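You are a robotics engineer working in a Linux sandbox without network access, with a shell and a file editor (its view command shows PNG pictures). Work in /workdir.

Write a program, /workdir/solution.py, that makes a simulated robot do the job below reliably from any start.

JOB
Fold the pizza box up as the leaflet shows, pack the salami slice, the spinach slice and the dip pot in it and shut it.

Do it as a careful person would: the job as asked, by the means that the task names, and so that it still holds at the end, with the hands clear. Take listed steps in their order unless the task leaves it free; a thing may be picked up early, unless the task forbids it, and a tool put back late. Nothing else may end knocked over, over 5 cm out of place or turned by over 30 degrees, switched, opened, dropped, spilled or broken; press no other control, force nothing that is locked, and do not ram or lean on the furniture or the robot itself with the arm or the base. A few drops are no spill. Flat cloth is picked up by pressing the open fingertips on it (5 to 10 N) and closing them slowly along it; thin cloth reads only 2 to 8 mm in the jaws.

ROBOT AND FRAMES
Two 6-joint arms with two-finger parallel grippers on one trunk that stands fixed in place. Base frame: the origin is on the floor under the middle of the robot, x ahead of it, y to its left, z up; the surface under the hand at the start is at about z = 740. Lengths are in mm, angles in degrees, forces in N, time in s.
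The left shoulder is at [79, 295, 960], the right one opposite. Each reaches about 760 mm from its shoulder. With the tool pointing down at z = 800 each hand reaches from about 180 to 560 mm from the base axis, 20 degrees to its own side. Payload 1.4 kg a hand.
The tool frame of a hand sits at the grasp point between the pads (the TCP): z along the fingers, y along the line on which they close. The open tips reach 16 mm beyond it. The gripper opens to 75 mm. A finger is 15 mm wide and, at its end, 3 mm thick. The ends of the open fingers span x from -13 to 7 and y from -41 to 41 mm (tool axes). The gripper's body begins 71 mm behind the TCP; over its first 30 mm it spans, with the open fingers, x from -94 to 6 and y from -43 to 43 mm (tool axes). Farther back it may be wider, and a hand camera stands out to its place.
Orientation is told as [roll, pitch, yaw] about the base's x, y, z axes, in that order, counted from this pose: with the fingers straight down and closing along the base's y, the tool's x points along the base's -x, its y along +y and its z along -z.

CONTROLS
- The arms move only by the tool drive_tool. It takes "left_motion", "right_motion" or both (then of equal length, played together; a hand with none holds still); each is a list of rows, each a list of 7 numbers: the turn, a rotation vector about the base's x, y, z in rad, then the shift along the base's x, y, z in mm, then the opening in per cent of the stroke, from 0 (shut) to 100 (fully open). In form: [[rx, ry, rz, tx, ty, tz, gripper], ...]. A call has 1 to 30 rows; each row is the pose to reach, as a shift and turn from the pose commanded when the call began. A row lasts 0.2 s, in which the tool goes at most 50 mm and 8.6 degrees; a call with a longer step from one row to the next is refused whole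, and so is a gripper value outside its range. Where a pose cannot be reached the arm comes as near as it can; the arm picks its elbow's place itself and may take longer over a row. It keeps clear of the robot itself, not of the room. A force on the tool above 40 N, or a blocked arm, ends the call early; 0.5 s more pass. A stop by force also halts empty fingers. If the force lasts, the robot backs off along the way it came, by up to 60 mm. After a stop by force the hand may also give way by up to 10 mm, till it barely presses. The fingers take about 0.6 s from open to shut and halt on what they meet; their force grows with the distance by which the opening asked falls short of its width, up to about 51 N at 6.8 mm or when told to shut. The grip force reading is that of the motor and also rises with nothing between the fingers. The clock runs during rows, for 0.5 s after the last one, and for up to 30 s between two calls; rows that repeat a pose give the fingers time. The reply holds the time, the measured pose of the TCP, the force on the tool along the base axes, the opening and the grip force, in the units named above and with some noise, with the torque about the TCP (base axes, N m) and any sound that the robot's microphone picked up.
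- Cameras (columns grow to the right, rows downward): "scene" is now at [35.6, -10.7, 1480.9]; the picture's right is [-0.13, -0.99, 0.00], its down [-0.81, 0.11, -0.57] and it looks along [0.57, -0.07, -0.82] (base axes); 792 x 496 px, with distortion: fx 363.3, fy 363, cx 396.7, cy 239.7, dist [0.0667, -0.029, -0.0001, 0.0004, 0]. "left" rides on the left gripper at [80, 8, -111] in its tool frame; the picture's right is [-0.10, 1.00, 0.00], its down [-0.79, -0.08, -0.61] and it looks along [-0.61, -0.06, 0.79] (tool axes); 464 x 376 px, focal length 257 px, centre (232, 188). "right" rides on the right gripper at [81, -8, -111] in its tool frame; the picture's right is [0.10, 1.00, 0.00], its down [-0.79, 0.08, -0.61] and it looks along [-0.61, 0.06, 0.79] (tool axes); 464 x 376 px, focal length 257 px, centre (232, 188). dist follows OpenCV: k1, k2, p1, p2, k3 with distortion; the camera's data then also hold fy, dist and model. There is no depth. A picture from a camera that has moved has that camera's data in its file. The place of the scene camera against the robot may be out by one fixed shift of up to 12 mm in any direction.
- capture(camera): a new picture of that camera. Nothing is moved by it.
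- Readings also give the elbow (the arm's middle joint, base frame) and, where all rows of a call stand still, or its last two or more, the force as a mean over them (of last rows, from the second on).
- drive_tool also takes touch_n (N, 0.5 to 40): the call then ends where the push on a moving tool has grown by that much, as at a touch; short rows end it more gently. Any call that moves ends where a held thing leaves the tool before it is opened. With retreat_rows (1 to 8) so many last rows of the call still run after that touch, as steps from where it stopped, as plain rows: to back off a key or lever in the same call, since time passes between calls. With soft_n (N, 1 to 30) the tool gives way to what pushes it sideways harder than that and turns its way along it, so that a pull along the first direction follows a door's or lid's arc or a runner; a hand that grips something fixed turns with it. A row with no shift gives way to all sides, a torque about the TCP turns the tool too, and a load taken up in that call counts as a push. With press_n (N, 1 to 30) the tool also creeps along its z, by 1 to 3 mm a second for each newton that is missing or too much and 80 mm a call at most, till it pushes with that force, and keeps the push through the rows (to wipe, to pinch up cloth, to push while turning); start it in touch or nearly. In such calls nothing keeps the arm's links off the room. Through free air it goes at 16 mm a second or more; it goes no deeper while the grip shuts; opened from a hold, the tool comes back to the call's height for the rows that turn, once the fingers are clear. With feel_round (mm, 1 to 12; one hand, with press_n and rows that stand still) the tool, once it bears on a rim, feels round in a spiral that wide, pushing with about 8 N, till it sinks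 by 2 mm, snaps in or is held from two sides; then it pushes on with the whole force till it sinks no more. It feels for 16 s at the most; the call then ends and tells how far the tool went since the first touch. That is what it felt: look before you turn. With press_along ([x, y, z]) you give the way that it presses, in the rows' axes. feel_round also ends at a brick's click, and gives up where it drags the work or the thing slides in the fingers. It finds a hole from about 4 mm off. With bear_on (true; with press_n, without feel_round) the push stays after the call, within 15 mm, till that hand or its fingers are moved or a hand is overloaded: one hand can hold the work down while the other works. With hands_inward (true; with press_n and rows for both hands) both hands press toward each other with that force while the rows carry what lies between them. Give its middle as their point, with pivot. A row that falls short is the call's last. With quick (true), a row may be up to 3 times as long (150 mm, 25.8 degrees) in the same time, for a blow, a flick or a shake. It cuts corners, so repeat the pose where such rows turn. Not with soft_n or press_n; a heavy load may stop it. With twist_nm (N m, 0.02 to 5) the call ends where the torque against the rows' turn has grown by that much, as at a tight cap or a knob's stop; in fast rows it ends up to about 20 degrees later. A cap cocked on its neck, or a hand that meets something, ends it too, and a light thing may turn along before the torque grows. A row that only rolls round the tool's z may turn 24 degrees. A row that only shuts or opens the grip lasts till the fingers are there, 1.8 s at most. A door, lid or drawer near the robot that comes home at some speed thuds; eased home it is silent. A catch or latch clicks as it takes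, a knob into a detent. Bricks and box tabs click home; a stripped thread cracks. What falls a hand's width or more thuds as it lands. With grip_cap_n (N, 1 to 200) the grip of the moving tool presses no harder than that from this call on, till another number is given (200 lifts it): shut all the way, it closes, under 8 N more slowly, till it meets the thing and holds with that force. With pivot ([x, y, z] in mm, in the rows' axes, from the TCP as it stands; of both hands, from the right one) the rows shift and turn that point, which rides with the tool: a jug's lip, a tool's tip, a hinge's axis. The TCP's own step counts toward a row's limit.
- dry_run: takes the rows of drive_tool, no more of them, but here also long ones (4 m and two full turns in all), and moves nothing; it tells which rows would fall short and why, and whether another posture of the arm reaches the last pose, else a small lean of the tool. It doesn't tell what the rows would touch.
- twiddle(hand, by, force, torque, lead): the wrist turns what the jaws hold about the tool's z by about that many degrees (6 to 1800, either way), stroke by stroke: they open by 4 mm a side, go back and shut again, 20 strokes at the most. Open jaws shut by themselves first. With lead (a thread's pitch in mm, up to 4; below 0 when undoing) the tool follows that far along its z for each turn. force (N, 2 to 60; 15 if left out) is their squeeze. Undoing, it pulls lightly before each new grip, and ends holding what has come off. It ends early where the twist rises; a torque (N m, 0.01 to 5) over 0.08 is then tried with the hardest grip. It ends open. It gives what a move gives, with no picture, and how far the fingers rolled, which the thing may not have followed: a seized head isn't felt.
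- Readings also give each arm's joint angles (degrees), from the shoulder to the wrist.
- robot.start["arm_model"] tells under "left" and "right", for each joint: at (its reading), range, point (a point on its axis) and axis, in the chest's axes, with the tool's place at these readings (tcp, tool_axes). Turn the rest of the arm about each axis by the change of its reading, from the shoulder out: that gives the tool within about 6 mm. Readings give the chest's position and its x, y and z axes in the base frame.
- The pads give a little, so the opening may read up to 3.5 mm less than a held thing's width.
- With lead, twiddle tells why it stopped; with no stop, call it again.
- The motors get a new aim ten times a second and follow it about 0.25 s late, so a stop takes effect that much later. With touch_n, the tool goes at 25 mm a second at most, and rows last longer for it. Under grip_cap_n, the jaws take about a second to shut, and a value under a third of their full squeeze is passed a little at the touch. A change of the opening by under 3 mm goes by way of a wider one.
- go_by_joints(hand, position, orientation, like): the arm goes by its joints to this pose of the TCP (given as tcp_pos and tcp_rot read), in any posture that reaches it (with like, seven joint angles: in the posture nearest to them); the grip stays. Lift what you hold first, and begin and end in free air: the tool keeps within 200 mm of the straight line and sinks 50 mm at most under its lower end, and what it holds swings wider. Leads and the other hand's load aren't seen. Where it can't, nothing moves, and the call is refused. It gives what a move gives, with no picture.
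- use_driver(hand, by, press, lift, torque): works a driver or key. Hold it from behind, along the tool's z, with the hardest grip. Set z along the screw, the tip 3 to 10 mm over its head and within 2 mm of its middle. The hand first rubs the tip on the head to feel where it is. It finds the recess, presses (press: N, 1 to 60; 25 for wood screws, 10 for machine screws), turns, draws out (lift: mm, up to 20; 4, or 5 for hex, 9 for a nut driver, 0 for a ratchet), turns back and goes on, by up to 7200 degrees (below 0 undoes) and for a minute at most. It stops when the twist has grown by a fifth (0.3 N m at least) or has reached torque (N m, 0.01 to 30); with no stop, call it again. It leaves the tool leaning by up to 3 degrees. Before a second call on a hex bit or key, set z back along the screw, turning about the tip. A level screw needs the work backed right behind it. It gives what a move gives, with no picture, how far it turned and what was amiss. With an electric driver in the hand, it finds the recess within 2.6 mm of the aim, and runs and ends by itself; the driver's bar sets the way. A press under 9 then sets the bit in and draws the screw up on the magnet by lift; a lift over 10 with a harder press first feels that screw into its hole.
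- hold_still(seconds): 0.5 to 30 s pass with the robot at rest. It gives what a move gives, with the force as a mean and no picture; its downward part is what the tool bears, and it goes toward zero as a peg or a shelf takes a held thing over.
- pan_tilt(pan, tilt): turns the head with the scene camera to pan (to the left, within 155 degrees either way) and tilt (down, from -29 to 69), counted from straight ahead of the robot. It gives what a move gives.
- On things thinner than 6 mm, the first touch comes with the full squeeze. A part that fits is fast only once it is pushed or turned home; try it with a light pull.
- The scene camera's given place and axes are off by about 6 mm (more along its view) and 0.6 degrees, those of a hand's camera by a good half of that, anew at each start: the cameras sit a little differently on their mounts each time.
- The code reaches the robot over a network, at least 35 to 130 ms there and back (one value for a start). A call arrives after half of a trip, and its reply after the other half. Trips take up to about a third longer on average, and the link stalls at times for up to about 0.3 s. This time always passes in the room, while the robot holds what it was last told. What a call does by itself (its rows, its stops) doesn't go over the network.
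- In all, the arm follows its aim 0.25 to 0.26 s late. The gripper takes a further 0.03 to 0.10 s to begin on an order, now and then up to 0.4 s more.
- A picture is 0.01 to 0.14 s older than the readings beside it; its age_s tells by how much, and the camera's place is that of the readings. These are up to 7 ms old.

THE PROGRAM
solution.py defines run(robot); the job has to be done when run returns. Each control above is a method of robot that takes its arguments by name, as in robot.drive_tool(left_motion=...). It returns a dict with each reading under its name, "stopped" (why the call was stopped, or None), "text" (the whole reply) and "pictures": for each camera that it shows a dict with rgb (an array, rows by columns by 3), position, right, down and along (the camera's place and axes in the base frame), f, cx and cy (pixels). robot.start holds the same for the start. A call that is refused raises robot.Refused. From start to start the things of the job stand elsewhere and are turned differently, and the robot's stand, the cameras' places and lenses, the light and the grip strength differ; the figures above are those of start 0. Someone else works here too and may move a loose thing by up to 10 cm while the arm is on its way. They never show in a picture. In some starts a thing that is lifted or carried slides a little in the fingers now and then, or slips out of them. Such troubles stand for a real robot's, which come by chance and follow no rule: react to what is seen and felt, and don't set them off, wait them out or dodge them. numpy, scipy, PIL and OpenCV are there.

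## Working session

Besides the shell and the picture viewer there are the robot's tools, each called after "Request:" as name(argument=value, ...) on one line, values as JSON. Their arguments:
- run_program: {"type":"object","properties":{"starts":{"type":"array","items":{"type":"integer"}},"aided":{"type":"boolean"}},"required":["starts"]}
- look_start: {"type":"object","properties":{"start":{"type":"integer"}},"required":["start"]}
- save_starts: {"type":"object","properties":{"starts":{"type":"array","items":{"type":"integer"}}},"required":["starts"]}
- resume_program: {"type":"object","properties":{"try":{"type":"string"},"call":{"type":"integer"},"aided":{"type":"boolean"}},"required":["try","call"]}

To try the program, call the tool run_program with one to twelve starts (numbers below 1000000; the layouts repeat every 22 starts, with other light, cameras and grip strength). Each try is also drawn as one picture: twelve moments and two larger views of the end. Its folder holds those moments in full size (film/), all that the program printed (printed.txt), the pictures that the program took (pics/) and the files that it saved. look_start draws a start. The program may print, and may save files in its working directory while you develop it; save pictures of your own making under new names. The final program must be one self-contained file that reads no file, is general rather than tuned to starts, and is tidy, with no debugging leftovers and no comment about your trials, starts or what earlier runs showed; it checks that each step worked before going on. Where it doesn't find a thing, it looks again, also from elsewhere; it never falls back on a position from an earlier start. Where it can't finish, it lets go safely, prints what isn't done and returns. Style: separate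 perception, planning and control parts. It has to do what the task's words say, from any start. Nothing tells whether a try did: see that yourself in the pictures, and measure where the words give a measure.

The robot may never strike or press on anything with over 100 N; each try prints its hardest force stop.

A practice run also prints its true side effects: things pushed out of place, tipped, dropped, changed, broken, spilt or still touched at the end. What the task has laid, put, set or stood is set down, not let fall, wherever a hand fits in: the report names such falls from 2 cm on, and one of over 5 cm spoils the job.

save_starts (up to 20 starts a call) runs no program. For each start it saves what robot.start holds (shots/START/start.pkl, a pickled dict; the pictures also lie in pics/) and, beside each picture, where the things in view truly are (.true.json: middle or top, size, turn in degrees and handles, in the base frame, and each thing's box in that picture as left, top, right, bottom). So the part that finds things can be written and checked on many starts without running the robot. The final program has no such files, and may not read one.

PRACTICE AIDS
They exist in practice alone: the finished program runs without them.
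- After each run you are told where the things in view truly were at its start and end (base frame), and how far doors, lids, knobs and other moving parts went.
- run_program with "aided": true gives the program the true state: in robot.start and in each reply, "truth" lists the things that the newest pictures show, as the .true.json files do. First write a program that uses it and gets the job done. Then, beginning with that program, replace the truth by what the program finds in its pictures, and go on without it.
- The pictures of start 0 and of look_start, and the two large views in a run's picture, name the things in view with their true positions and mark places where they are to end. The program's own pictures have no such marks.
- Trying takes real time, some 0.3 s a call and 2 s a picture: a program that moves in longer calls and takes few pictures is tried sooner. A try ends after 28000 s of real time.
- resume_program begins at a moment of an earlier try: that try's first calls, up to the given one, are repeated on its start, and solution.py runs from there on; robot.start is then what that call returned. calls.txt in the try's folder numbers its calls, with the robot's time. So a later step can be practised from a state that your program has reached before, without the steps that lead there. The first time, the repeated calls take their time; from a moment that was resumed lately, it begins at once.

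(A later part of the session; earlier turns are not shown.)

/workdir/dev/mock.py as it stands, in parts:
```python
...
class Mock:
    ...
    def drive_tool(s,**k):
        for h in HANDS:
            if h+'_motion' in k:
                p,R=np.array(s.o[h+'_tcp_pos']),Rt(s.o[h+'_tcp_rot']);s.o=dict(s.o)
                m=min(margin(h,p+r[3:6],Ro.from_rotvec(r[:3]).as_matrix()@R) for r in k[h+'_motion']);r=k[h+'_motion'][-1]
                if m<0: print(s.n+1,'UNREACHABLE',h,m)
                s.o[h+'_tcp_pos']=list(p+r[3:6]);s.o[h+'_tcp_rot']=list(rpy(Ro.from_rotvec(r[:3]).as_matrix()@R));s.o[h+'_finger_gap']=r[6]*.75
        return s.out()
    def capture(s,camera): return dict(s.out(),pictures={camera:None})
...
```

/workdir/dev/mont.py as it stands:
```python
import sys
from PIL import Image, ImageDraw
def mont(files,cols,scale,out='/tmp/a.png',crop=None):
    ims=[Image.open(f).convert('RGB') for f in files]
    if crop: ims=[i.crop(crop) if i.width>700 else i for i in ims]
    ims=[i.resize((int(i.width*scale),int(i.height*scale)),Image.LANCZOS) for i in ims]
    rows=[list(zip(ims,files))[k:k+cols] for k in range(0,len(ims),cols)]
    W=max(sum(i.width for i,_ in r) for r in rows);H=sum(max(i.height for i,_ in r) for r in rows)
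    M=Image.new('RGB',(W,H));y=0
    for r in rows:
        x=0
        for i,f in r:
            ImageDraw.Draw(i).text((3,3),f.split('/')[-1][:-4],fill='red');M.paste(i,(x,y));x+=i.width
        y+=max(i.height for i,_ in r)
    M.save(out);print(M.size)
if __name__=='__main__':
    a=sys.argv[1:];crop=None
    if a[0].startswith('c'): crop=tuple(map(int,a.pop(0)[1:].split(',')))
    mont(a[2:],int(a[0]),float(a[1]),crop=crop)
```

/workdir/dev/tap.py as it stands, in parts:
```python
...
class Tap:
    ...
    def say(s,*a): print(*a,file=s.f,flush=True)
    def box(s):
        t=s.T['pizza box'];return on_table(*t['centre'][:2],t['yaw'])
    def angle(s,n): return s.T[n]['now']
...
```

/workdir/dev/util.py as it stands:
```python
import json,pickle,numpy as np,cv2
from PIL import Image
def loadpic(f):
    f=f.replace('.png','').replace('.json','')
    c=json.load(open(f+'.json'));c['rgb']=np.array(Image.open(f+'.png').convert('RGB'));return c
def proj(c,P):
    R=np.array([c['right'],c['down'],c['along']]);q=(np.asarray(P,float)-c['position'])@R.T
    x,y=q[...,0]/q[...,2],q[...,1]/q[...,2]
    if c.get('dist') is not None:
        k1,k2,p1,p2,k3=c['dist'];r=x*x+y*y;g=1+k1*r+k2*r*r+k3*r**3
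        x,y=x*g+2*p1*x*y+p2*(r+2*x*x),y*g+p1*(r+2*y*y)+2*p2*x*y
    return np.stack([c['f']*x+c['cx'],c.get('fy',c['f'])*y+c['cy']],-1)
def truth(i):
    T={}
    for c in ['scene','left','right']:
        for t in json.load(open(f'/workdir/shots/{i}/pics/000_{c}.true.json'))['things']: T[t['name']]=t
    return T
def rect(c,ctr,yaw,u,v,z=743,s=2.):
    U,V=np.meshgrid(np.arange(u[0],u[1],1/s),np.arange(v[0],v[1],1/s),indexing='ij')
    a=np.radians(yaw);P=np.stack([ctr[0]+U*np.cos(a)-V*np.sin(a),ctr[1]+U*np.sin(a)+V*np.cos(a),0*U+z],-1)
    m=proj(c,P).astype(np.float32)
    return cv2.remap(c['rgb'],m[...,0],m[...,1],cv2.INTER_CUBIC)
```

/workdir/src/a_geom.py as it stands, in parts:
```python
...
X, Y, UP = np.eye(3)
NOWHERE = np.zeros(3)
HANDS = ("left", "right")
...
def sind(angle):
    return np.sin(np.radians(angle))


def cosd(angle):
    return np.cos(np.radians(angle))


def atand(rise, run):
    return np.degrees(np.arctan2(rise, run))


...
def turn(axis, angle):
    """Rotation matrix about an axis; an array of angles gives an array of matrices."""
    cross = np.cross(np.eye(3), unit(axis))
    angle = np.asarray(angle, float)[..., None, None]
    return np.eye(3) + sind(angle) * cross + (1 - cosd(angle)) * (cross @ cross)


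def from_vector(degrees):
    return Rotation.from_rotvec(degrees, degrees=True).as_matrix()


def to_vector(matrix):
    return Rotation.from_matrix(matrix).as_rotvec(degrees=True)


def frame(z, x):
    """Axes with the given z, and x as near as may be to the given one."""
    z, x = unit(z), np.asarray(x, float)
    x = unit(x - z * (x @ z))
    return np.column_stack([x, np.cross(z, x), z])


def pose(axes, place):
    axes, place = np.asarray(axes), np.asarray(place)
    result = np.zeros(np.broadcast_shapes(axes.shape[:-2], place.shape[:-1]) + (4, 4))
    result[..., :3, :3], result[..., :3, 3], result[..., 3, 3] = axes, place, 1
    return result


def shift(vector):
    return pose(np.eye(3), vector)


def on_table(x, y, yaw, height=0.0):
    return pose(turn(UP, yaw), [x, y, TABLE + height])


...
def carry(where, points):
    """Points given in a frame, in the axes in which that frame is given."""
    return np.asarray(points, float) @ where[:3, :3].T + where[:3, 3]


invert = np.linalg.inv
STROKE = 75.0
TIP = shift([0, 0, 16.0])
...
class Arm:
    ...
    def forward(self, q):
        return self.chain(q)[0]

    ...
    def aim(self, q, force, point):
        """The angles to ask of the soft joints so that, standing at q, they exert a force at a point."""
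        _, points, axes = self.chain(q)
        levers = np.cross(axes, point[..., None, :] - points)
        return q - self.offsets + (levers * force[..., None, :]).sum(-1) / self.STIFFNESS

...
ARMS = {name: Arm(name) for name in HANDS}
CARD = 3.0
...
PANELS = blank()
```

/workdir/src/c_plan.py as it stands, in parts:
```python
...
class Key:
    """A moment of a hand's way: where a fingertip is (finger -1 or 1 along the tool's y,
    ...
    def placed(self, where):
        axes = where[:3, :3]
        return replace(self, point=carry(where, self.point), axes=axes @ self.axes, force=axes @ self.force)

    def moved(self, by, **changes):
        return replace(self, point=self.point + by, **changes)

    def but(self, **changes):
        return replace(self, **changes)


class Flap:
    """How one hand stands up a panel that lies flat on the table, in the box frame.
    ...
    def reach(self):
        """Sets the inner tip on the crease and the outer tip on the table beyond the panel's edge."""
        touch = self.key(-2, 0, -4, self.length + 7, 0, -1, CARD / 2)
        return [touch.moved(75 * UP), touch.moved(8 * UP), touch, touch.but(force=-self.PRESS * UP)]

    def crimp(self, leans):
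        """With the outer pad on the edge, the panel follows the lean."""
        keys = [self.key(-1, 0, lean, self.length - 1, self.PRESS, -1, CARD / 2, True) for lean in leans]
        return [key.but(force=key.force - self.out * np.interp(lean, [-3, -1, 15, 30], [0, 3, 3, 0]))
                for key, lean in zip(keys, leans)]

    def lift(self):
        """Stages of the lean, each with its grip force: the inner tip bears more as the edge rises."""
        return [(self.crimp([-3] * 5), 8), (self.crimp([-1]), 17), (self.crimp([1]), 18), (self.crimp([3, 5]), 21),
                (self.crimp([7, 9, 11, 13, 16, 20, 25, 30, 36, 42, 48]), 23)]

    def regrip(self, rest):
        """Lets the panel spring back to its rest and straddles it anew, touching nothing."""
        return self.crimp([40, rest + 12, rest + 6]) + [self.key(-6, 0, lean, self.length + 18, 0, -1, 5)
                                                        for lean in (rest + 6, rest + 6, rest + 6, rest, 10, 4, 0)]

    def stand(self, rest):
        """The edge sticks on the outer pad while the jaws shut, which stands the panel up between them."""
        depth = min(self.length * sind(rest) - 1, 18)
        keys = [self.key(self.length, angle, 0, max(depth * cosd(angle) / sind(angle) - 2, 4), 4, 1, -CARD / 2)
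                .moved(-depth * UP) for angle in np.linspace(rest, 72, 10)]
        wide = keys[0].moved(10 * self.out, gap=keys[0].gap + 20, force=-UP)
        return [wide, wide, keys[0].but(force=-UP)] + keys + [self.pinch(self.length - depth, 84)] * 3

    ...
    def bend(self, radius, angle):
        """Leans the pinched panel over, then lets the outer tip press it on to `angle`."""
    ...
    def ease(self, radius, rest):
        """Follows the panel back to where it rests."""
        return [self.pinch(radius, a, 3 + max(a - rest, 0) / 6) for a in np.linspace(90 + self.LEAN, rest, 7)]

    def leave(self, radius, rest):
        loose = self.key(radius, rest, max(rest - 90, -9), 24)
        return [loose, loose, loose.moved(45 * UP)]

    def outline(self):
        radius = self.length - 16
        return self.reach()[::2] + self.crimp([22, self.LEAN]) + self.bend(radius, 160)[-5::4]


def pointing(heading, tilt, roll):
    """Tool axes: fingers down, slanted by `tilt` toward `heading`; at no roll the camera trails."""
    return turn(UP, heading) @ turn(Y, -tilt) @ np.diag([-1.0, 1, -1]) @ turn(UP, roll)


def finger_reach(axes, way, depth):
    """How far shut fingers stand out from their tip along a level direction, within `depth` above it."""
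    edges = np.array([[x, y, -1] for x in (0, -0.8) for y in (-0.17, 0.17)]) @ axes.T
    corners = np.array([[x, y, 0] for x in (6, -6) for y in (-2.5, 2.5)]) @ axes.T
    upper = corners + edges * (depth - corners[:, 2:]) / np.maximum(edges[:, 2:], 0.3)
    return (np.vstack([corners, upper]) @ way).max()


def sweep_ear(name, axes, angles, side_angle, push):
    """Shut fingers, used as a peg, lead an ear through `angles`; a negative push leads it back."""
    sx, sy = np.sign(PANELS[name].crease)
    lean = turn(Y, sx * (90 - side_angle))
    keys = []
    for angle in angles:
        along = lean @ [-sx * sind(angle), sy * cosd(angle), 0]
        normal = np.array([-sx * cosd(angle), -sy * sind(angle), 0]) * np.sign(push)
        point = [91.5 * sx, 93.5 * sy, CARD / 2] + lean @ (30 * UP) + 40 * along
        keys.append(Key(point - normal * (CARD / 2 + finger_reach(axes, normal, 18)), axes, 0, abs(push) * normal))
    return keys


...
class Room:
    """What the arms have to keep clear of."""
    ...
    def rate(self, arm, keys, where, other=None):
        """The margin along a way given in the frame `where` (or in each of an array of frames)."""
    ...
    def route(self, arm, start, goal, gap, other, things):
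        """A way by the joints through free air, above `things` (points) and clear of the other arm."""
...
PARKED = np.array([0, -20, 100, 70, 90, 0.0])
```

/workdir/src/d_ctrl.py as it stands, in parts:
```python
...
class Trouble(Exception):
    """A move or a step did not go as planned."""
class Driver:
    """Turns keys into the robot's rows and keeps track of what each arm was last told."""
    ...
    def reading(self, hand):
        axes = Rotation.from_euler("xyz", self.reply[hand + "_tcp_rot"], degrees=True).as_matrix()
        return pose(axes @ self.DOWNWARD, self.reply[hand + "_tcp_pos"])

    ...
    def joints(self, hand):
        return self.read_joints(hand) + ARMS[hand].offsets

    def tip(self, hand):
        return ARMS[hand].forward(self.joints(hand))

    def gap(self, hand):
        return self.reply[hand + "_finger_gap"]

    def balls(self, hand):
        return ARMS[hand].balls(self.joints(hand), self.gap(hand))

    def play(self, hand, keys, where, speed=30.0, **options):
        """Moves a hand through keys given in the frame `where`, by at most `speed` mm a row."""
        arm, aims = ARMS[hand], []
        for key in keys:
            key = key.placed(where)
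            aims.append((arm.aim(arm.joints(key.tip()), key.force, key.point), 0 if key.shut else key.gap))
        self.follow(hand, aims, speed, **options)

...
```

```bash
cd /workdir; dev/lg
```

```text
/workdir/runs/027_start2
0 pb=393,113,47
1 r g75/0 F2,-1,3 @-357,-219,325
2 l g75/0 F-1,-1,-1 @79,187,325
right side 16.0 left [-1, 0, 0]
4 l g56/0 F-3,6,0 @117,2,78
5 l g56/0 F-2,1,16 @120,1,-1
6 l g50/12 F2,-1,16 @117,0,-1
7 l g50/14 F5,0,15 @115,0,-1
8 l g49/15 F4,0,16 @114,0,0 rs=4
9 l g31/0 F3,0,16 @112,0,1 pb=392,112,47 rs=0
10 l g0/40 F-1,-2,11 @94,1,1 pb=394,114,47
11 l g67/0 F-3,3,1 @125,1,9 pb=388,109,46
12 l g0/38 F-1,0,1 @97,0,43
13 l g18/0 F5,2,18 @48,7,9
14 l g0/35 F-3,7,0 @89,2,37 pb=389,110,46
15 l g24/0 F0,-1,-1 @92,2,86
left side 14.0 left [1, 8, 0]
16 l g56/0 F0,-5,-1 @-119,-1,73
17 l g56/0 F2,2,18 @-122,1,2
18 l g45/11 F-1,-1,16 @-117,1,1 pb=388,109,46
19 l g45/14 F-3,-1,17 @-115,1,2
20 l g45/16 F-4,-2,17 @-115,1,2 ls=3
21 l g44/18 F-3,-2,15 @-114,1,5 ls=7
22 l g39/21 F-3,4,18 @-106,0,21 ls=50
23 l g67/0 F1,3,0 @-119,-2,7 pb=388,110,46 ls=22
24 l g5/11 F0,1,2 @-100,-1,33 pb=391,115,47 ls=74
25 l g16/6 F-4,1,17 @-64,1,8 pb=394,117,47 lfe=-12 lbe=-12 ls=141
26 l g2/51 F1,-1,0 @-91,-1,27 pb=391,117,47 lfe=0 lbe=0 ls=87
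27 l g24/0 F0,0,-2 @-91,2,74 ls=75
28 l g24/0 F0,-1,-1 @82,182,325
hold 30
30 r g0/35 F2,0,-1 @-42,31,85
31 r g0/34 F-5,0,16 @-48,30,8
right front ear 6.0 20 0
32 l g0/39 F-3,7,0 @129,-123,29
33 l g0/39 F-1,3,7 @130,-126,3
34 l g0/38 F3,-4,-1 @117,-101,30
35 l g0/38 F-3,5,1 @129,-53,15
37 l g0/39 F1,-3,0 @127,-123,80
38 l g0/38 F1,0,2 @80,180,327
39 r g0/34 F2,0,0 @-45,30,82
40 r g0/34 F1,-2,2 @-358,-224,325
hold 33
41 l g0/38 F2,-1,0 @46,27,85
42 l g0/38 F1,1,14 @39,42,2
left front ear 29.6 20 80
43 r g0/35 F-4,0,2 @-126,-125,71
44 r g0/35 F-3,1,2 @-125,-125,26
45 r g0/35 F-5,1,1 @-68,-103,40 pb=392,117,47 lfe=87 ls=84
46 r g0/35 F0,-2,2 @-80,-63,31 lfe=166 ls=77
48 r g0/35 F-5,1,0 @-69,-117,80 lfe=86 ls=72
49 r g0/35 F1,0,0 @-358,-226,325
50 l g0/39 F0,0,-1 @45,29,79
51 l g0/38 F-1,0,-3 @77,184,326
```

```bash
cd /workdir; python3 - <<'E'
s=open('src/d_ctrl.py').read()
a=s.index("    def play(self")
s=s[:a]+'''    def play(self, ways, where, speed=30.0, **options):
        """Moves hands through their keys, given in the frame `where`, by at most `speed` mm a row."""
        aims = {}
        for hand, keys in ways.items():
            arm, keys = ARMS[hand], [key.placed(where) for key in keys]
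            aims[hand] = [(arm.aim(arm.joints(key.tip()), key.force, key.point), 0 if key.shut else key.gap)
                          for key in keys]
        self.follow(aims, speed, **options)

    def follow(self, aims, speed=45.0, **options):
        """Moves hands together through their pairs of joint aims and openings."""
        rows, before = [], {hand: (self.told[hand], self.opening[hand]) for hand in aims}
        for moment in zip(*aims.values()):
            after = {hand: (ARMS[hand].forward(q) @ invert(TIP), opening) for hand, (q, opening) in zip(aims, moment)}
            count = 1 + max(int(max(apart(before[hand][0], after[hand][0]) / [speed, 8])) for hand in aims)
            for t in np.arange(1, count + 1) / count:
                rows.append({hand: (between(before[hand][0], after[hand][0], t),
                                    (1 - t) * before[hand][1] + t * after[hand][1]) for hand in aims})
            before = after
        for first in range(0, len(rows), 30):
            self.send(rows[first:first + 30], options)

    def send(self, rows, options):
        motions = {}
        for hand in rows[0]:
            start = self.told[hand]
            motions[hand + "_motion"] = [
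                [*np.radians(to_vector(goal[:3, :3] @ start[:3, :3].T)).tolist(), *(goal - start)[:3, 3].tolist(),
                 float(np.clip(100 * opening / STROKE, 0, 100))] for goal, opening in (row[hand] for row in rows)]
        try:
            self.reply = self.robot.drive_tool(**motions, **options)
        except self.robot.Refused as refusal:
            raise Trouble(f"a move was refused: {refusal}")
        for hand, (goal, opening) in rows[-1].items():
            self.told[hand], self.opening[hand] = goal, opening
        if self.reply["stopped"] or "out of reach" in self.reply["text"]:
            for hand in HANDS if self.reply["stopped"] else rows[-1]:
                self.told[hand] = self.reading(hand)
            raise Trouble(f"a move ended early: {self.reply['stopped'] or 'out of reach'}")

    def grip(self, hand, opening, **options):
        self.send([{hand: (self.told[hand], opening)}], options)
'''
open('src/d_ctrl.py','w').write(s)
s=open('src/a_geom.py').read()
s=s.replace('''invert = np.linalg.inv''','''def apart(first, second):
    """The distance and the angle between two poses."""
    return np.linalg.norm([(second - first)[:3, 3], to_vector(second[:3, :3] @ first[:3, :3].T)], axis=1)


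def between(first, second, share):
    spin = to_vector(second[:3, :3] @ first[:3, :3].T)
    return pose(from_vector(share * spin) @ first[:3, :3], (first + share * (second - first))[:3, 3])


invert = np.linalg.inv''')
open('src/a_geom.py','w').write(s)
E
cat > dev/x0.py <<'E'
class Ex:
    def __init__(s,t):
        s.t=t;s.d=Driver(t);s.room=Room();s.room.leaflet=on_table(605,340,-40)@shift([0,-96,0]);s.held=None
        ARMS['left'].offsets=np.array([0.54,-0.7,1.5,-2.16,1.68,0.37]);ARMS['right'].offsets=np.array([-1.36,0.55,-1.33,3.6,0.18,-0.88])
    def other(s,h): return s.d.balls('left' if h=='right' else 'right')
    def play(s,h,keys,speed=30,W=None,**o):
        w={h:keys};W=s.t.box() if W is None else W
        if s.held and s.held[0]!=h:
            k=s.held[1].placed(invert(W));w[s.held[0]]=[k.but(force=k.force-.8*x.force*[1,1,0]) for x in keys]
        s.d.play(w,W,speed,**o)
    def travel(s,h,q,gap):
        a=ARMS[h];s.d.follow({h:[(x-a.offsets,gap) for x in s.room.route(a,s.d.joints(h),q,gap,s.other(h),[])]})
    def to(s,h,key): s.travel(h,ARMS[h].joints(s.t.box()@key.tip()),key.gap)
    def park(s,h): s.travel(h,PARKED,s.d.opening[h])
    def cap(s,*c):
        for x in c: s.t.capture(camera=x)
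    def pick(s,n,slides,hands=HANDS):
        r,h,*v=max((int(s.room.rate(ARMS[h],Flap(n,f,ti,sl).outline(),s.t.box()))-abs(ti)*.5-abs(sl)*.15,h,f,ti,sl) for h in hands for f in(1,-1) for ti in(-16,-8,0,8,16) for sl in slides)
        s.t.say(n,r,h,v);f=Flap(n,*v);f.name=n;return h,f
    def raise_(s,h,f):
        d,B=s.d,s.t.box
        s.to(h,f.reach()[0])
        for n in range(4):
            s.play(h,f.reach()[1:],15);W=B()
            for k,c in f.lift():
                s.play(h,k,W=W,grip_cap_n=c)
                if d.gap(h)<33: break
            else: break
            s.play(h,[f.reach()[1]]*3)
        s.play(h,f.regrip(19),W=W)
        s.play(h,f.stand(max(10,s.t.angle(f.name))),grip_cap_n=200)
        return (invert(B())@d.tip(h))[2,3]-1.5
    def flap(s,n,angle,slides=(-40,0,40),hands=HANDS):
        h,f=s.pick(n,slides,hands);r=s.raise_(h,f);W=s.t.box();rest=.64*(angle-16)
        s.play(h,f.bend(r,angle),W=W);s.play(h,f.ease(r,rest),W=W);s.play(h,f.leave(r,rest))
    def heading(s,h,p):
        v=invert(s.t.box())[:3,:3]@(carry(s.t.box(),p)-ARMS[h].base);return atand(v[1],v[0])
    def hold(s,h,p,tilt=25,roll=0,F=12):
        k=Key(np.array([*p,3.]),pointing(s.heading(h,[*p,0]),tilt,roll),0,-F*UP)
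        s.t.say('hold',int(s.room.rate(ARMS[h],[k],s.t.box(),s.other(h))))
        s.to(h,k.moved(80*UP));s.play(h,[k.moved(8*UP,force=NOWHERE),k],15);s.held=(h,k.placed(s.t.box()))
    def unhold(s):
        h,k=s.held;s.held=None;s.play(h,[k.but(force=NOWHERE),k.moved(80*UP,force=NOWHERE)],20,np.eye(4));s.park(h)
    def ear(s,h,n,final):
        B=s.t.box;sa=s.t.angle(PANELS[n].parent);hd=s.heading(h,[*PANELS[n].crease,0]);A=np.linspace(0,final,14)
        r,ti,ro=max((int(s.room.rate(ARMS[h],sweep_ear(n,pointing(hd,ti,ro),A[::3],sa,2),B(),s.other(h)))-abs(ti)*.3-abs(ro)*.03,ti,ro) for ti in(-20,-10,0,10,20,30) for ro in(-80,-40,0,40,80))
        s.t.say(n,r,ti,ro);R=pointing(hd,ti,ro);k=sweep_ear(n,R,[-30],sa,.01)[0]
        s.to(h,k.moved(45*UP));s.play(h,[k],15)
        s.play(h,sweep_ear(n,R,[*A,final],sa,2.5),12)
        ks=sweep_ear(n,R,np.linspace(final,65,6),sa,.01);s.play(h,ks+[ks[-1].moved(45*UP)],15)
E
cat > dev/x1.py <<'E'
def main(t):
    e=Ex(t);e.park('right');e.park('left');e.cap('scene')
    e.flap('right side',142);e.flap('left side',142);e.park('left')
    e.hold('right',[-45,30]);e.ear('left','right front ear',160);e.park('left');e.unhold()
    e.hold('left',[45,30]);e.ear('right','left front ear',160);e.park('right');e.unhold();e.cap('scene')
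E
dev/mk x0 x1; python3 dev/mock.py 2
```

```text
right side 16.0 left [-1, 0, 0]
 left side 14.0 left [1, 8, 0]
 hold 31
 right front ear 23.8 20 40
 hold 35
 left front ear 35.6 0 80
 mock done
```

Request:
run_program(starts=[2], aided=true)

```text
start 2: the program ran to its end; ended at 120 s after 47 calls; force stops 0; side effects: none; picture: runs/028_start2/film.png
truly, at the start (base frame, mm): pizza box middle [393.0, 113.0, 741.0], turned 47.0 degrees; salami slice middle [577.0, -106.0, 760.0], turned -117.0 degrees; pizza box inside top [391.0, 114.0, 743.0], turned 47.0 degrees; spinach slice middle [655.0, -151.0, 760.0], turned -123.0 degrees; dip pot middle [734.0, -191.0, 762.0], turned -110.0 degrees; pizza box left front ear middle [402.0, -56.0, 741.0], turned to -0.0 degrees (shut 90.0, open 0.0); pizza box left back ear middle [225.0, 111.0, 741.0], turned to 0.0 degrees (shut 90.0, open 0.0); pizza box left side middle [313.0, 28.0, 741.0], turned to 0.0 degrees (shut 90.0, open 0.0); pizza box back wall middle [304.0, 196.0, 741.0], turned to -0.0 degrees (shut 90.0, open 0.0); pizza box left lid wing middle [144.0, 200.0, 741.0], turned to 0.0 degrees (shut 90.0, open 0.0); pizza box inner wall middle [521.0, -8.0, 741.0], turned to 0.0 degrees (shut 90.0, open 0.0); pizza box wall top middle [501.0, 10.0, 741.0], turned to -0.0 degrees (shut 90.0, open 0.0); pizza box front wall middle [481.0, 30.0, 741.0], turned to -0.0 degrees (shut 90.0, open 0.0); pizza box lid middle [220.0, 275.0, 741.0], turned to 0.0 degrees (shut 90.0, open 0.0); pizza box right back ear middle [384.0, 280.0, 741.0], turned to 0.0 degrees (shut 90.0, open 0.0); pizza box right side middle [472.0, 197.0, 741.0], turned to 0.0 degrees (shut 90.0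, open 0.0)
truly, at the end (base frame, mm): pizza box middle [384.0, 106.0, 741.0], turned 48.0 degrees; salami slice middle [577.0, -106.0, 760.0], turned -117.0 degrees; pizza box inside top [383.0, 107.0, 743.0], turned 48.0 degrees; spinach slice middle [655.0, -151.0, 760.0], turned -123.0 degrees; dip pot middle [734.0, -191.0, 762.0], turned -110.0 degrees; pizza box right back ear middle [361.0, 260.0, 765.0], turned to -0.6 degrees (shut 90.0, open 0.0); pizza box right lid wing middle [276.0, 345.0, 742.0], turned to 0.7 degrees (shut 90.0, open 0.0); pizza box lid middle [208.0, 264.0, 742.0], turned to -0.0 degrees (shut 90.0, open 0.0); pizza box back wall middle [294.0, 186.0, 742.0], turned to 0.0 degrees (shut 90.0, open 0.0); pizza box right side middle [451.0, 180.0, 765.0], turned to 71.5 degrees (shut 90.0, open 0.0); pizza box left back ear middle [226.0, 109.0, 763.0], turned to -1.0 degrees (shut 90.0, open 0.0); pizza box lid flap middle [124.0, 338.0, 742.0], turned to 0.1 degrees (shut 90.0, open 0.0); pizza box left lid wing middle [134.0, 187.0, 742.0], turned to 0.1 degrees (shut 90.0, open 0.0); pizza box leaflet middle [605.0, 340.0, 873.0], turned -40.0 degrees; pizza box left front ear middle [405.0, -15.0, 776.0], turned to 85.0 degrees (shut 90.0, open 0.0); pizza box left side middle [316.0, 29.0, 764.0], turned to 63.5 degrees (shut 90.0, open 0.0)
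truly, parts that move: pizza box left front ear turns from 90 (shut) to 0 (open) degrees: -0 at the start, -3.3 to 162.7 on the way, 85 at the end; pizza box left back ear turns from 90 (shut) to 0 (open) degrees: 0 at the start, -3.3 to 0.2 on the way, -1 at the end; pizza box left side turns from 90 (shut) to 0 (open) degrees: 0 at the start, 0 to 139 on the way, 63.5 at the end; pizza box back wall turns from 90 (shut) to 0 (open) degrees: -0 at the start, -0.1 to 0.2 on the way, 0 at the end; pizza box left lid wing turns from 90 (shut) to 0 (open) degrees: 0 at the start, 0 to 0.1 on the way, 0.1 at the end; pizza box inner wall turns from 90 (shut) to 0 (open) degrees: 0 at the start, 0 to 0.3 on the way, 0.2 at the end; pizza box wall top turns from 90 (shut) to 0 (open) degrees: -0 at the start, -0 to 0.4 on the way, 0.1 at the end; pizza box front wall turns from 90 (shut) to 0 (open) degrees: -0 at the start, -0 to 0.6 on the way, 0.4 at the end
```

```bash
cd /workdir; dev/lg | grep -E '=|TROU'; tail -1 runs/028*/calls.txt
```

```text
0 pb=393,113,47
7 l g46/14 F5,0,16 @116,-1,-1 rs=2
8 l g46/15 F4,-1,16 @116,-1,0 pb=392,113,47 rs=4
9 l g46/20 F6,-2,16 @116,-1,2 rs=8
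10 l g39/20 F1,2,16 @108,1,20 pb=392,112,47 rs=51
11 l g67/0 F-4,5,0 @126,0,8 pb=386,109,46 rs=17
12 l g2/50 F-1,0,5 @101,2,36 pb=380,101,46 rs=81
13 l g2/51 F1,2,13 @63,2,23 pb=380,99,47 rbe=-4 rs=139 rfe=-4
14 l g2/51 F1,-5,2 @100,1,37 rbe=0 rs=81 rfe=0
15 l g24/0 F2,-3,0 @98,2,77 pb=379,97,46 rs=72
18 l g46/9 F0,-1,16 @-116,0,1 pb=378,95,46
20 l g46/15 F-4,-1,16 @-114,-1,2 ls=3
21 l g46/20 F-4,0,17 @-113,-1,4 ls=7
22 l g40/21 F-1,-2,17 @-106,-2,22 pb=378,96,46 ls=51 rs=71
23 l g67/0 F0,1,0 @-127,-1,8 pb=383,104,47 ls=17
24 l g2/51 F1,0,5 @-96,-1,38 pb=384,106,48 ls=81
25 l g2/51 F-3,2,13 @-60,-1,24 pb=385,106,48 lfe=-3 lbe=-3 ls=139
26 l g2/51 F1,5,2 @-97,-2,39 pb=383,106,48 lfe=0 lbe=0 ls=80
27 l g24/0 F1,6,0 @-95,0,81 ls=72
33 l g0/39 F2,-6,-1 @97,-92,46 r g0/39 F0,0,16 @-51,30,8 rs=96 rfe=6
34 l g0/39 F1,-2,-1 @73,-119,83 r g0/39 F-1,0,16 @-49,32,8 rs=72
42 l g0/39 F-2,1,16 @43,44,2 r g0/40 F1,-2,1 @-87,-60,29 lfe=163 ls=64
43 l g0/40 F-1,3,17 @42,44,2 r g0/39 F-1,0,-2 @-70,-118,83 lfe=85
45 l g0/40 F2,-3,-1 @43,30,80 pb=384,106,48
47 119.7 s capture
```

```bash
cd /workdir; python3 - <<'E'
s=open('src/c_plan.py').read()
a=s.index("def sweep_ear");b=s.index("BEAM =")
s=s[:a]+'''def sweep_ear(name, slant, twists, angles, side_angle, push):
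    """Shut fingers, used as a peg, lead an ear through `angles`; a negative push leads it back.

    Their straight edge faces the ear's crease, but for the twists at 0 and 160 degrees."""
    sx, sy = np.sign(PANELS[name].crease)
    lean = turn(Y, sx * (90 - side_angle))
    keys = []
    for angle in angles:
        along = lean @ [-sx * sind(angle), sy * cosd(angle), 0]
        normal = np.array([-sx * cosd(angle), -sy * sind(angle), 0]) * np.sign(push)
        axes = slant @ turn(UP, sx * sy * (angle - np.interp(angle, [0, 160], twists))) @ frame(-UP, -sy * Y)
        point = [91.5 * sx, 93.5 * sy, CARD / 2] + lean @ (28 * UP) + 38 * along
        keys.append(Key(point - normal * (CARD / 2 + finger_reach(axes, normal, 20)), axes, 0, abs(push) * normal))
    return keys


'''+s[b:]
a=s.index("    def regrip");b=s.index("    def stand")
s=s[:a]+'''    def regrip(self, rest):
        """Lets the panel spring back to its rest and straddles it anew, touching nothing."""
        loose = [self.key(-1, 0, rest + 6, self.length + 6, 0, -1, 4)] * 3
        return self.crimp([40, rest + 12, rest + 6]) + loose + [self.key(-7, 0, lean, self.length + 18, 0, -1, 6)
                                                                for lean in (rest + 6, rest, 10, 4, 0)]

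'''+s[b:]
open('src/c_plan.py','w').write(s)
s=open('dev/x0.py').read()
s=s[:s.index("    def ear(")]+'''    def slant(s,h,p,tilt):
        hd=s.heading(h,[*p,0]);return turn([sind(hd),-cosd(hd),0],tilt)
    def ear(s,h,n,final):
        B=s.t.box;sa=s.t.angle(PANELS[n].parent);p=PANELS[n].crease;A=np.linspace(0,final,14)
        r,ti,tw=max((min(15,int(s.room.rate(ARMS[h],sweep_ear(n,s.slant(h,p,ti),tw,[-30,*A[::3],final],sa,2),B(),s.other(h))))-abs(ti)*.3-abs(tw[0])*.03,ti,tw) for ti in(-20,-10,0,10,20,30) for tw in itertools.product((-80,-40,0,40),(10,50,90)))
        s.t.say(n,r,ti,tw);S=lambda a,f:sweep_ear(n,s.slant(h,p,ti),tw,a,sa,f);k=S([-30],.01)[0]
        s.to(h,k.moved(45*UP));s.play(h,[k],15)
        s.play(h,S([*A,final],2.5),12)
        ks=S(np.linspace(final,65,6),.01);s.play(h,ks+[ks[-1].moved(45*UP)],15)
'''
open('dev/x0.py','w').write(s)
E
cat > dev/x4.py <<'E'
def front(e,h,tilt,facing):
    t=e.t;f=Flap('front wall',facing,tilt,0)
    def K(s,z,lean,gap,fs,fz,finger,shut=False):
        return Key(f.origin-s*f.out+z*UP,turn(f.axis,lean)@f.upright,gap,-fs*f.out+fz*UP,finger*f.outer,shut)
    def P(a1,phi,r,off):
        d=lambda a:np.array([-cosd(a),sind(a)])
        return 49*d(a1)+7*d(a1+phi/2)+r*d(a1+phi)-off*d(a1+phi+90)
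    return f,K,P
def main(t):
    e=Ex(t);e.cap('scene');e.park('left')
    e.hold('right',[-45,30]);e.ear('left','right front ear',160);e.park('left');e.unhold()
    e.hold('left',[20,55],F=16);e.ear('right','left front ear',160)
    h='right'
    def way(K,P):
        A=[K(-118,60,0,0,0,0,0),K(-118,6,0,0,0,0,0),K(-116,-1.5,0,0,0,-3,0),K(-108,-1.5,0,0,3,-2,0),K(-105.5,-1.5,-15,0,9,-1.5,0)]
        A=[k.but(axes=A[-1].axes) for k in A]
        B=[K(*(P(a,min(a,14),47,0)-[2.5,1.5]),-15,0,7,min(a/8,2.5)-1,0) for a in np.linspace(0,45,12)]
        return A,B
    r,ti,fa=max((min(12,int(e.room.rate(ARMS[h],sum(way(*front(e,h,ti,fa)[1:]),[]),t.box(),e.other(h))))-abs(ti)*.3,ti,fa) for ti in range(-30,31,6) for fa in(1,-1))
    t.say('front',r,ti,fa);f,K,P=front(e,h,ti,fa);A,B=way(K,P)
    e.to(h,A[0]);e.play(h,A+A[-1:],10);e.cap('right')
    e.play(h,B[:4]);e.play(h,B[4:]);e.cap('right','left')
E
dev/mk x0 x4; python3 dev/mock.py 28 27
```

```text
hold 26
 right front ear 8.8 10 (-40, 90)
 hold 10
 left front ear 15.0 0 (0, 90)
 front 4.800000000000001 24 1
 mock done
```

Request:
resume_program(try="028_start2", call=27, aided=true)

```text
start 2: the program ran to its end; ended at 125 s after 24 calls; force stops 0; side effects: pizza box is still touched; picture: runs/029_start2/film.png
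truly, at the start (base frame, mm): pizza box middle [393.0, 113.0, 741.0], turned 47.0 degrees; salami slice middle [577.0, -106.0, 760.0], turned -117.0 degrees; pizza box inside top [391.0, 114.0, 743.0], turned 47.0 degrees; spinach slice middle [655.0, -151.0, 760.0], turned -123.0 degrees; dip pot middle [734.0, -191.0, 762.0], turned -110.0 degrees; pizza box left front ear middle [402.0, -56.0, 741.0], turned to -0.0 degrees (shut 90.0, open 0.0); pizza box left back ear middle [225.0, 111.0, 741.0], turned to 0.0 degrees (shut 90.0, open 0.0); pizza box left side middle [313.0, 28.0, 741.0], turned to 0.0 degrees (shut 90.0, open 0.0); pizza box back wall middle [304.0, 196.0, 741.0], turned to -0.0 degrees (shut 90.0, open 0.0); pizza box left lid wing middle [144.0, 200.0, 741.0], turned to 0.0 degrees (shut 90.0, open 0.0); pizza box inner wall middle [521.0, -8.0, 741.0], turned to 0.0 degrees (shut 90.0, open 0.0); pizza box wall top middle [501.0, 10.0, 741.0], turned to -0.0 degrees (shut 90.0, open 0.0); pizza box front wall middle [481.0, 30.0, 741.0], turned to -0.0 degrees (shut 90.0, open 0.0); pizza box lid middle [220.0, 275.0, 741.0], turned to 0.0 degrees (shut 90.0, open 0.0); pizza box right back ear middle [384.0, 280.0, 741.0], turned to 0.0 degrees (shut 90.0, open 0.0); pizza box right side middle [472.0, 197.0, 741.0], turned to 0.0 degrees (shut 90.0, open 0.0)
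truly, at the end (base frame, mm): pizza box middle [384.0, 106.0, 741.0], turned 48.0 degrees; salami slice middle [577.0, -106.0, 760.0], turned -117.0 degrees; pizza box inside top [383.0, 107.0, 743.0], turned 48.0 degrees; spinach slice middle [655.0, -151.0, 760.0], turned -123.0 degrees; dip pot middle [734.0, -191.0, 762.0], turned -110.0 degrees; pizza box back wall middle [294.0, 187.0, 742.0], turned to 0.3 degrees (shut 90.0, open 0.0); pizza box front wall middle [475.0, 25.0, 741.0], turned to -0.0 degrees (shut 90.0, open 0.0); pizza box left front ear middle [402.0, -15.0, 777.0], turned to 89.7 degrees (shut 90.0, open 0.0); pizza box wall top middle [495.0, 6.0, 742.0], turned to 0.7 degrees (shut 90.0, open 0.0); pizza box right back ear middle [363.0, 263.0, 763.0], turned to -0.6 degrees (shut 90.0, open 0.0); pizza box right front ear middle [507.0, 99.0, 777.0], turned to 83.9 degrees (shut 90.0, open 0.0); pizza box inner wall middle [516.0, -12.0, 742.0], turned to 0.9 degrees (shut 90.0, open 0.0); pizza box right side middle [453.0, 182.0, 763.0], turned to 62.7 degrees (shut 90.0, open 0.0); pizza box left back ear middle [225.0, 109.0, 762.0], turned to -1.0 degrees (shut 90.0, open 0.0); pizza box left side middle [315.0, 29.0, 763.0], turned to 60.5 degrees (shut 90.0, open 0.0); pizza box lid middle [207.0, 264.0, 742.0], turned to -0.3 degrees (shut 90.0, open 0.0)
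truly, parts that move: pizza box left front ear turns from 90 (shut) to 0 (open) degrees: -0 at the start, -3.3 to 172 on the way, 89.7 at the end; pizza box left back ear turns from 90 (shut) to 0 (open) degrees: 0 at the start, -3.3 to 0.2 on the way, -1 at the end; pizza box left side turns from 90 (shut) to 0 (open) degrees: 0 at the start, 0 to 139 on the way, 60.5 at the end; pizza box back wall turns from 90 (shut) to 0 (open) degrees: -0 at the start, -0.1 to 0.3 on the way, 0.3 at the end; pizza box left lid wing turns from 90 (shut) to 0 (open) degrees: 0 at the start, 0 to 0.1 on the way, 0.1 at the end; pizza box inner wall turns from 90 (shut) to 0 (open) degrees: 0 at the start, 0 to 0.9 on the way, 0.9 at the end; pizza box wall top turns from 90 (shut) to 0 (open) degrees: -0 at the start, -0 to 0.7 on the way, 0.7 at the end; pizza box front wall turns from 90 (shut) to 0 (open) degrees: -0 at the start, -0 to 0.6 on the way, -0 at the end
```

```bash
cd /workdir; dev/lg
```

```text
/workdir/runs/029_start2
0 pb=383,106,48 ls=72 rs=71
2 l g24/0 F-1,-1,0 @93,183,328
hold 26
3 r g0/40 F-2,0,2 @-49,28,83
4 r g0/39 F0,1,15 @-50,28,8
right front ear 1.8 10 (-40, 90)
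5 l g0/40 F-2,6,1 @133,-119,74
6 l g0/40 F0,-1,0 @131,-116,25 r g0/38 F0,0,16 @-50,28,8
7 l g0/39 F0,-2,-1 @89,-56,34 r g0/40 F-1,1,14 @-52,28,8 rs=63 rfe=161
8 l g0/40 F2,-8,0 @70,-121,83 r g0/39 F0,0,15 @-50,29,8 rfe=84
9 l g0/40 F0,0,2 @92,182,329
10 r g0/40 F3,0,-1 @-48,27,81
11 r g0/39 F3,-1,2 @-351,-222,328
hold 10
12 l g0/40 F0,1,1 @21,55,86
13 l g0/39 F0,3,22 @13,74,2
left front ear 15.0 0 (0, 90)
14 r g0/40 F-3,1,2 @-125,-123,70
15 l g0/39 F0,2,20 @12,73,2 r g0/39 F0,0,1 @-124,-125,26
16 l g0/39 F-2,4,21 @14,74,2 r g0/40 F-2,0,1 @-97,-58,31 pb=384,106,48 ls=60 lfe=172
17 l g0/40 F-1,3,19 @12,74,2 r g0/40 F0,-1,-2 @-73,-118,83 lfe=90
front 4.800000000000001 24 1
18 r g0/39 F-7,4,0 @-2,-217,64
19 l g0/40 F0,8,20 @11,71,3 r g0/40 F-4,-7,3 @-2,-199,6
21 l g0/39 F1,5,20 @11,72,3 r g0/39 F-3,3,0 @-4,-153,35
22 l g0/39 F0,4,18 @11,71,3 r g0/39 F8,-4,0 @-5,-115,87
```

```bash
cd /workdir; python3 - <<'E'
s=open('src/c_plan.py').read()
a=s.index("def finger_reach");b=s.index("BEAM =")
s=s[:a]+'''def finger_reach(axes, finger, way, depth):
    """How far a finger stands out from its tip along a level direction, within `depth` above it."""
    edges = np.array([[x, y * finger, -1] for x in (0, -0.8) for y in (0, 0.17)]) @ axes.T
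    corners = np.array([[x, y * finger, 0] for x in (6, -6) for y in (0, 2.5)]) @ axes.T
    upper = corners + edges * (depth - corners[:, 2:]) / np.maximum(edges[:, 2:], 0.3)
    return (np.vstack([corners, upper]) @ way).max()


class Ear:
    """One finger leads an ear round its crease while the other backs the side wall from outside."""

    RADIUS, HEIGHT = 36.0, 28.0

    def __init__(self, name, tilt, lean):
        sx, sy = np.sign(PANELS[name].crease)
        self.out, self.ahead = sx * X, sy * Y
        self.corner = np.array([91.5 * sx, 93.5 * sy, self.HEIGHT])
        self.axes = turn(Y, -sx * lean) @ frame(self.ahead * sind(tilt) - UP * cosd(tilt), -self.ahead)
        self.inner = -int(np.sign(self.axes[:, 1] @ self.out))

    def key(self, angle, backing, push):
        """The ear stands at `angle`; the outer finger is `backing` outside the side's crease."""
        along = self.ahead * cosd(angle) - self.out * sind(angle)
        normal = -self.out * cosd(angle) - self.ahead * sind(angle)
        offset = self.RADIUS * along - normal * (CARD / 2 + finger_reach(self.axes, self.inner, normal, 20))
        return Key(self.corner + offset, self.axes, max(backing - offset @ self.out, 0), push * normal, self.inner)

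    def reach(self):
        beside = self.key(0, 0, 0).moved(26 * self.out)
        return [beside.moved(50 * UP), beside]

    def fold(self, angle):
        return [self.key(a, np.interp(a, [0, 60, 115, 140], [0, 22, 22, 1.5]), np.interp(a, [115, 140], [2.5, 0]))
                for a in np.linspace(0, angle, 18)]

    def leave(self):
        keys = [self.key(a, np.interp(a, [115, 140], [24, 1.5]), 0) for a in (150, 135, 120, 100, 80, 62)]
        return keys + [keys[-1].moved(50 * UP)]


'''+s[b:]
open('src/c_plan.py','w').write(s)
s=open('dev/x0.py').read()
s=s[:s.index("    def slant(")]+'''    def best(s,h,cands):
        r,c=max(((min(12,int(s.room.rate(ARMS[h],keys,s.t.box(),s.other(h))))-cost,c) for c,keys,cost in cands),key=lambda x:x[0])
        s.t.say('best',r,c);return c
    def ear(s,h,n,final):
        E=Ear(n,*s.best(h,[((ti,le),Ear(n,ti,le).reach()+Ear(n,ti,le).fold(final)[::3],abs(ti)*.2+abs(le)*.4) for ti in range(-30,31,10) for le in(-10,0,10)]))
        s.to(h,E.reach()[0]);s.play(h,E.reach(),15);s.play(h,E.fold(final),12);s.play(h,E.leave(),15)
    def crimp(s,h,f):
        d,B=s.d,s.t.box
        s.to(h,f.reach()[0])
        for n in range(4):
            s.play(h,f.reach()[1:],15);W=B()
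            for k,c in f.lift():
                s.play(h,k,W=W,grip_cap_n=c)
                if d.gap(h)<f.length-17: break
            else: break
            s.play(h,[f.reach()[1]]*3)
        s.play(h,f.regrip(19),W=W)
'''
a=s.index("        s.to(h,f.reach()[0])");b=s.index("        s.play(h,f.stand(")
s=s[:a]+"        s.crimp(h,f)\n"+s[b:]
s=s.replace("[k.moved(8*UP,force=NOWHERE),k],15)","[k.moved(8*UP,force=NOWHERE),k.moved(-3*UP,force=NOWHERE),k.but(force=k.force/3),k],10)")
open('dev/x0.py','w').write(s)
E
cat > dev/x4.py <<'E'
def main(t):
    e=Ex(t);d=e.d;e.cap('scene');d.opening['left']=0
    k=Key(d.tip('left')[:3,3],d.tip('left')[:3,:3],0).placed(invert(t.box()));W=t.box()
    e.play('left',[k.moved(-45*X+10*Y)]*2,10,W);e.play('left',[k.moved(-45*X+10*Y,gap=26)]*3+[k.moved(-45*X+10*Y+50*UP,gap=26)],20,W)
    e.park('left');h,f=e.pick('inner wall',(-40,-20,0,20,40),['right']);e.crimp(h,f);e.play(h,[f.regrip(19)[-1].moved(80*UP)],grip_cap_n=200)
    e.hold('right',[-30,70],tilt=30);e.ear('left','right front ear',170);e.park('left');e.unhold()
    e.hold('left',[30,50],tilt=0);e.ear('right','left front ear',170);e.park('right');e.unhold();e.cap('scene')
E
dev/mk x0 x4; python3 dev/mock.py 28 26
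```

```text
inner wall 8.0 right [1, 16, 20]
 hold 19
 best 8.0 (20, 0)
 hold 40
 best 12.0 (0, 0)
 mock done
```

Request:
resume_program(try="028_start2", call=26, aided=true)

```text
start 2: the program ran to its end; ended at 145 s after 32 calls; force stops 0; side effects: none; picture: runs/030_start2/film.png
truly, at the start (base frame, mm): pizza box middle [393.0, 113.0, 741.0], turned 47.0 degrees; salami slice middle [577.0, -106.0, 760.0], turned -117.0 degrees; pizza box inside top [391.0, 114.0, 743.0], turned 47.0 degrees; spinach slice middle [655.0, -151.0, 760.0], turned -123.0 degrees; dip pot middle [734.0, -191.0, 762.0], turned -110.0 degrees; pizza box left front ear middle [402.0, -56.0, 741.0], turned to -0.0 degrees (shut 90.0, open 0.0); pizza box left back ear middle [225.0, 111.0, 741.0], turned to 0.0 degrees (shut 90.0, open 0.0); pizza box left side middle [313.0, 28.0, 741.0], turned to 0.0 degrees (shut 90.0, open 0.0); pizza box back wall middle [304.0, 196.0, 741.0], turned to -0.0 degrees (shut 90.0, open 0.0); pizza box left lid wing middle [144.0, 200.0, 741.0], turned to 0.0 degrees (shut 90.0, open 0.0); pizza box inner wall middle [521.0, -8.0, 741.0], turned to 0.0 degrees (shut 90.0, open 0.0); pizza box wall top middle [501.0, 10.0, 741.0], turned to -0.0 degrees (shut 90.0, open 0.0); pizza box front wall middle [481.0, 30.0, 741.0], turned to -0.0 degrees (shut 90.0, open 0.0); pizza box lid middle [220.0, 275.0, 741.0], turned to 0.0 degrees (shut 90.0, open 0.0); pizza box right back ear middle [384.0, 280.0, 741.0], turned to 0.0 degrees (shut 90.0, open 0.0); pizza box right side middle [472.0, 197.0, 741.0], turned to 0.0 degrees (shut 90.0, open 0.0)
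truly, at the end (base frame, mm): pizza box middle [346.0, 75.0, 741.0], turned 41.0 degrees; salami slice middle [577.0, -106.0, 760.0], turned -117.0 degrees; pizza box inside top [345.0, 76.0, 743.0], turned 41.0 degrees; spinach slice middle [655.0, -151.0, 760.0], turned -123.0 degrees; dip pot middle [734.0, -191.0, 762.0], turned -110.0 degrees; pizza box right back ear middle [341.0, 231.0, 765.0], turned to -0.6 degrees (shut 90.0, open 0.0); pizza box right lid wing middle [266.0, 325.0, 742.0], turned to 0.6 degrees (shut 90.0, open 0.0); pizza box lid middle [189.0, 253.0, 742.0], turned to -0.1 degrees (shut 90.0, open 0.0); pizza box back wall middle [266.0, 166.0, 742.0], turned to 0.1 degrees (shut 90.0, open 0.0); pizza box right side middle [420.0, 141.0, 765.0], turned to 71.5 degrees (shut 90.0, open 0.0); pizza box lid flap middle [115.0, 336.0, 742.0], turned to 0.1 degrees (shut 90.0, open 0.0); pizza box left back ear middle [192.0, 99.0, 765.0], turned to -1.0 degrees (shut 90.0, open 0.0); pizza box left front ear middle [355.0, -42.0, 774.0], turned to 89.2 degrees (shut 90.0, open 0.0); pizza box left lid wing middle [107.0, 185.0, 742.0], turned to 0.1 degrees (shut 90.0, open 0.0); pizza box leaflet middle [605.0, 340.0, 873.0], turned -40.0 degrees; pizza box left side middle [272.0, 9.0, 765.0], turned to 72.1 degrees (shut 90.0, open 0.0)
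truly, parts that move: pizza box left front ear turns from 90 (shut) to 0 (open) degrees: -0 at the start, -3.3 to 167.8 on the way, 89.2 at the end; pizza box left back ear turns from 90 (shut) to 0 (open) degrees: 0 at the start, -3.3 to 0.2 on the way, -1 at the end; pizza box left side turns from 90 (shut) to 0 (open) degrees: 0 at the start, 0 to 139 on the way, 72.1 at the end; pizza box back wall turns from 90 (shut) to 0 (open) degrees: -0 at the start, -0.1 to 0.2 on the way, 0.1 at the end; pizza box left lid wing turns from 90 (shut) to 0 (open) degrees: 0 at the start, 0 to 0.1 on the way, 0.1 at the end; pizza box inner wall turns from 90 (shut) to 0 (open) degrees: 0 at the start, 0 to 46.2 on the way, 15.5 at the end; pizza box wall top turns from 90 (shut) to 0 (open) degrees: -0 at the start, -0.6 to 4.6 on the way, -0.6 at the end; pizza box front wall turns from 90 (shut) to 0 (open) degrees: -0 at the start, -0.3 to 0.6 on the way, 0.2 at the end
```

```bash
cd /workdir; dev/lg
```

```text
/workdir/runs/030_start2
0 pb=383,106,48 ls=80 rs=71
2 l g2/51 F0,0,5 @-98,0,39 pb=350,82,48 ls=79
3 l g26/0 F0,-3,-1 @-100,3,79 ls=72
4 l g26/0 F2,-3,3 @135,177,319
inner wall 14.0 right [1, 8, 0]
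5 r g54/0 F-5,1,-1 @1,-181,79
6 r g54/0 F2,-1,18 @-1,-182,2
7 r g48/10 F0,-1,16 @0,-178,3 pb=350,81,48
8 r g47/14 F-3,-3,18 @1,-175,3 iw=2
9 r g47/15 F1,-4,17 @1,-175,4 iw=4
10 r g42/17 F-3,-2,17 @0,-176,6 pb=350,82,48 iw=8
11 r g36/21 F-1,-1,18 @1,-168,24 wt=5 iw=46
12 r g65/0 F-4,1,0 @1,-184,10 pb=347,84,48 wt=0 iw=16
13 r g65/0 F8,-3,0 @-1,-179,86
hold 4
14 r g0/39 F4,0,0 @-29,67,79
15 r g0/39 F-1,0,16 @-33,68,9 pb=348,86,48
best 10.0 (10, 0)
16 l g0/39 F0,3,0 @124,-126,71
17 l g0/39 F0,-2,1 @125,-129,23 r g0/39 F-2,0,16 @-33,68,9
18 l g10/0 F2,-4,-1 @101,-60,23 r g0/39 F-3,0,16 @-34,68,9 pb=347,82,45 rs=99
19 l g50/0 F-2,8,-1 @109,-106,68 r g0/40 F-4,-1,18 @-34,69,9 pb=346,74,41 rs=72
20 l g50/0 F-2,0,-2 @120,194,319
21 r g0/39 F-4,-1,-1 @-33,69,81 pb=346,75,41
22 r g0/39 F-1,2,-3 @-273,-261,328
hold 40
23 l g0/36 F-1,2,0 @29,54,76
24 l g0/36 F-2,5,16 @28,52,1
best 10.0 (-10, 0)
25 r g0/39 F-1,-1,1 @-126,-135,80
26 l g0/35 F0,1,15 @28,52,1 r g0/39 F-2,0,2 @-126,-133,30
27 l g0/36 F0,-1,15 @28,51,1 r g11/0 F0,-2,0 @-93,-68,25 ls=87 lfe=168
28 l g0/36 F1,0,16 @28,51,1 r g52/0 F4,-1,-2 @-93,-121,76 ls=72 lfe=89
29 r g52/0 F2,0,3 @-271,-261,326
30 l g0/36 F1,-4,-3 @29,54,74
31 l g0/36 F-1,-1,-1 @116,195,314
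```

```bash
cd /workdir; ls runs/030*/film runs/030*/pics; sed -n 40,48p runs/030*/calls.txt; python3 dev/mont.py c150,100,550,420 2 1.5 runs/030*/film/0[678]* runs/030*/pics/*_scene.png
```

```text
runs/030_start2/film:
00_0s.png
01_15s.png
02_27s.png
03_46s.png
04_58s.png
05_66s.png
06_79s.png
07_93s.png
08_107s.png
09_127s.png
10_142s.png
11_145s.png

runs/030_start2/pics:
037_scene.json
037_scene.png
080_scene.json
080_scene.png
40 88.9 s drive_tool
41 93.1 s drive_tool
42 97.3 s drive_tool
43 98.9 s drive_tool
44 103.8 s drive_tool
45 106.6 s drive_tool
46 110.7 s drive_tool
47 112.9 s drive_tool
48 117.5 s drive_tool
(1920, 1680)
```

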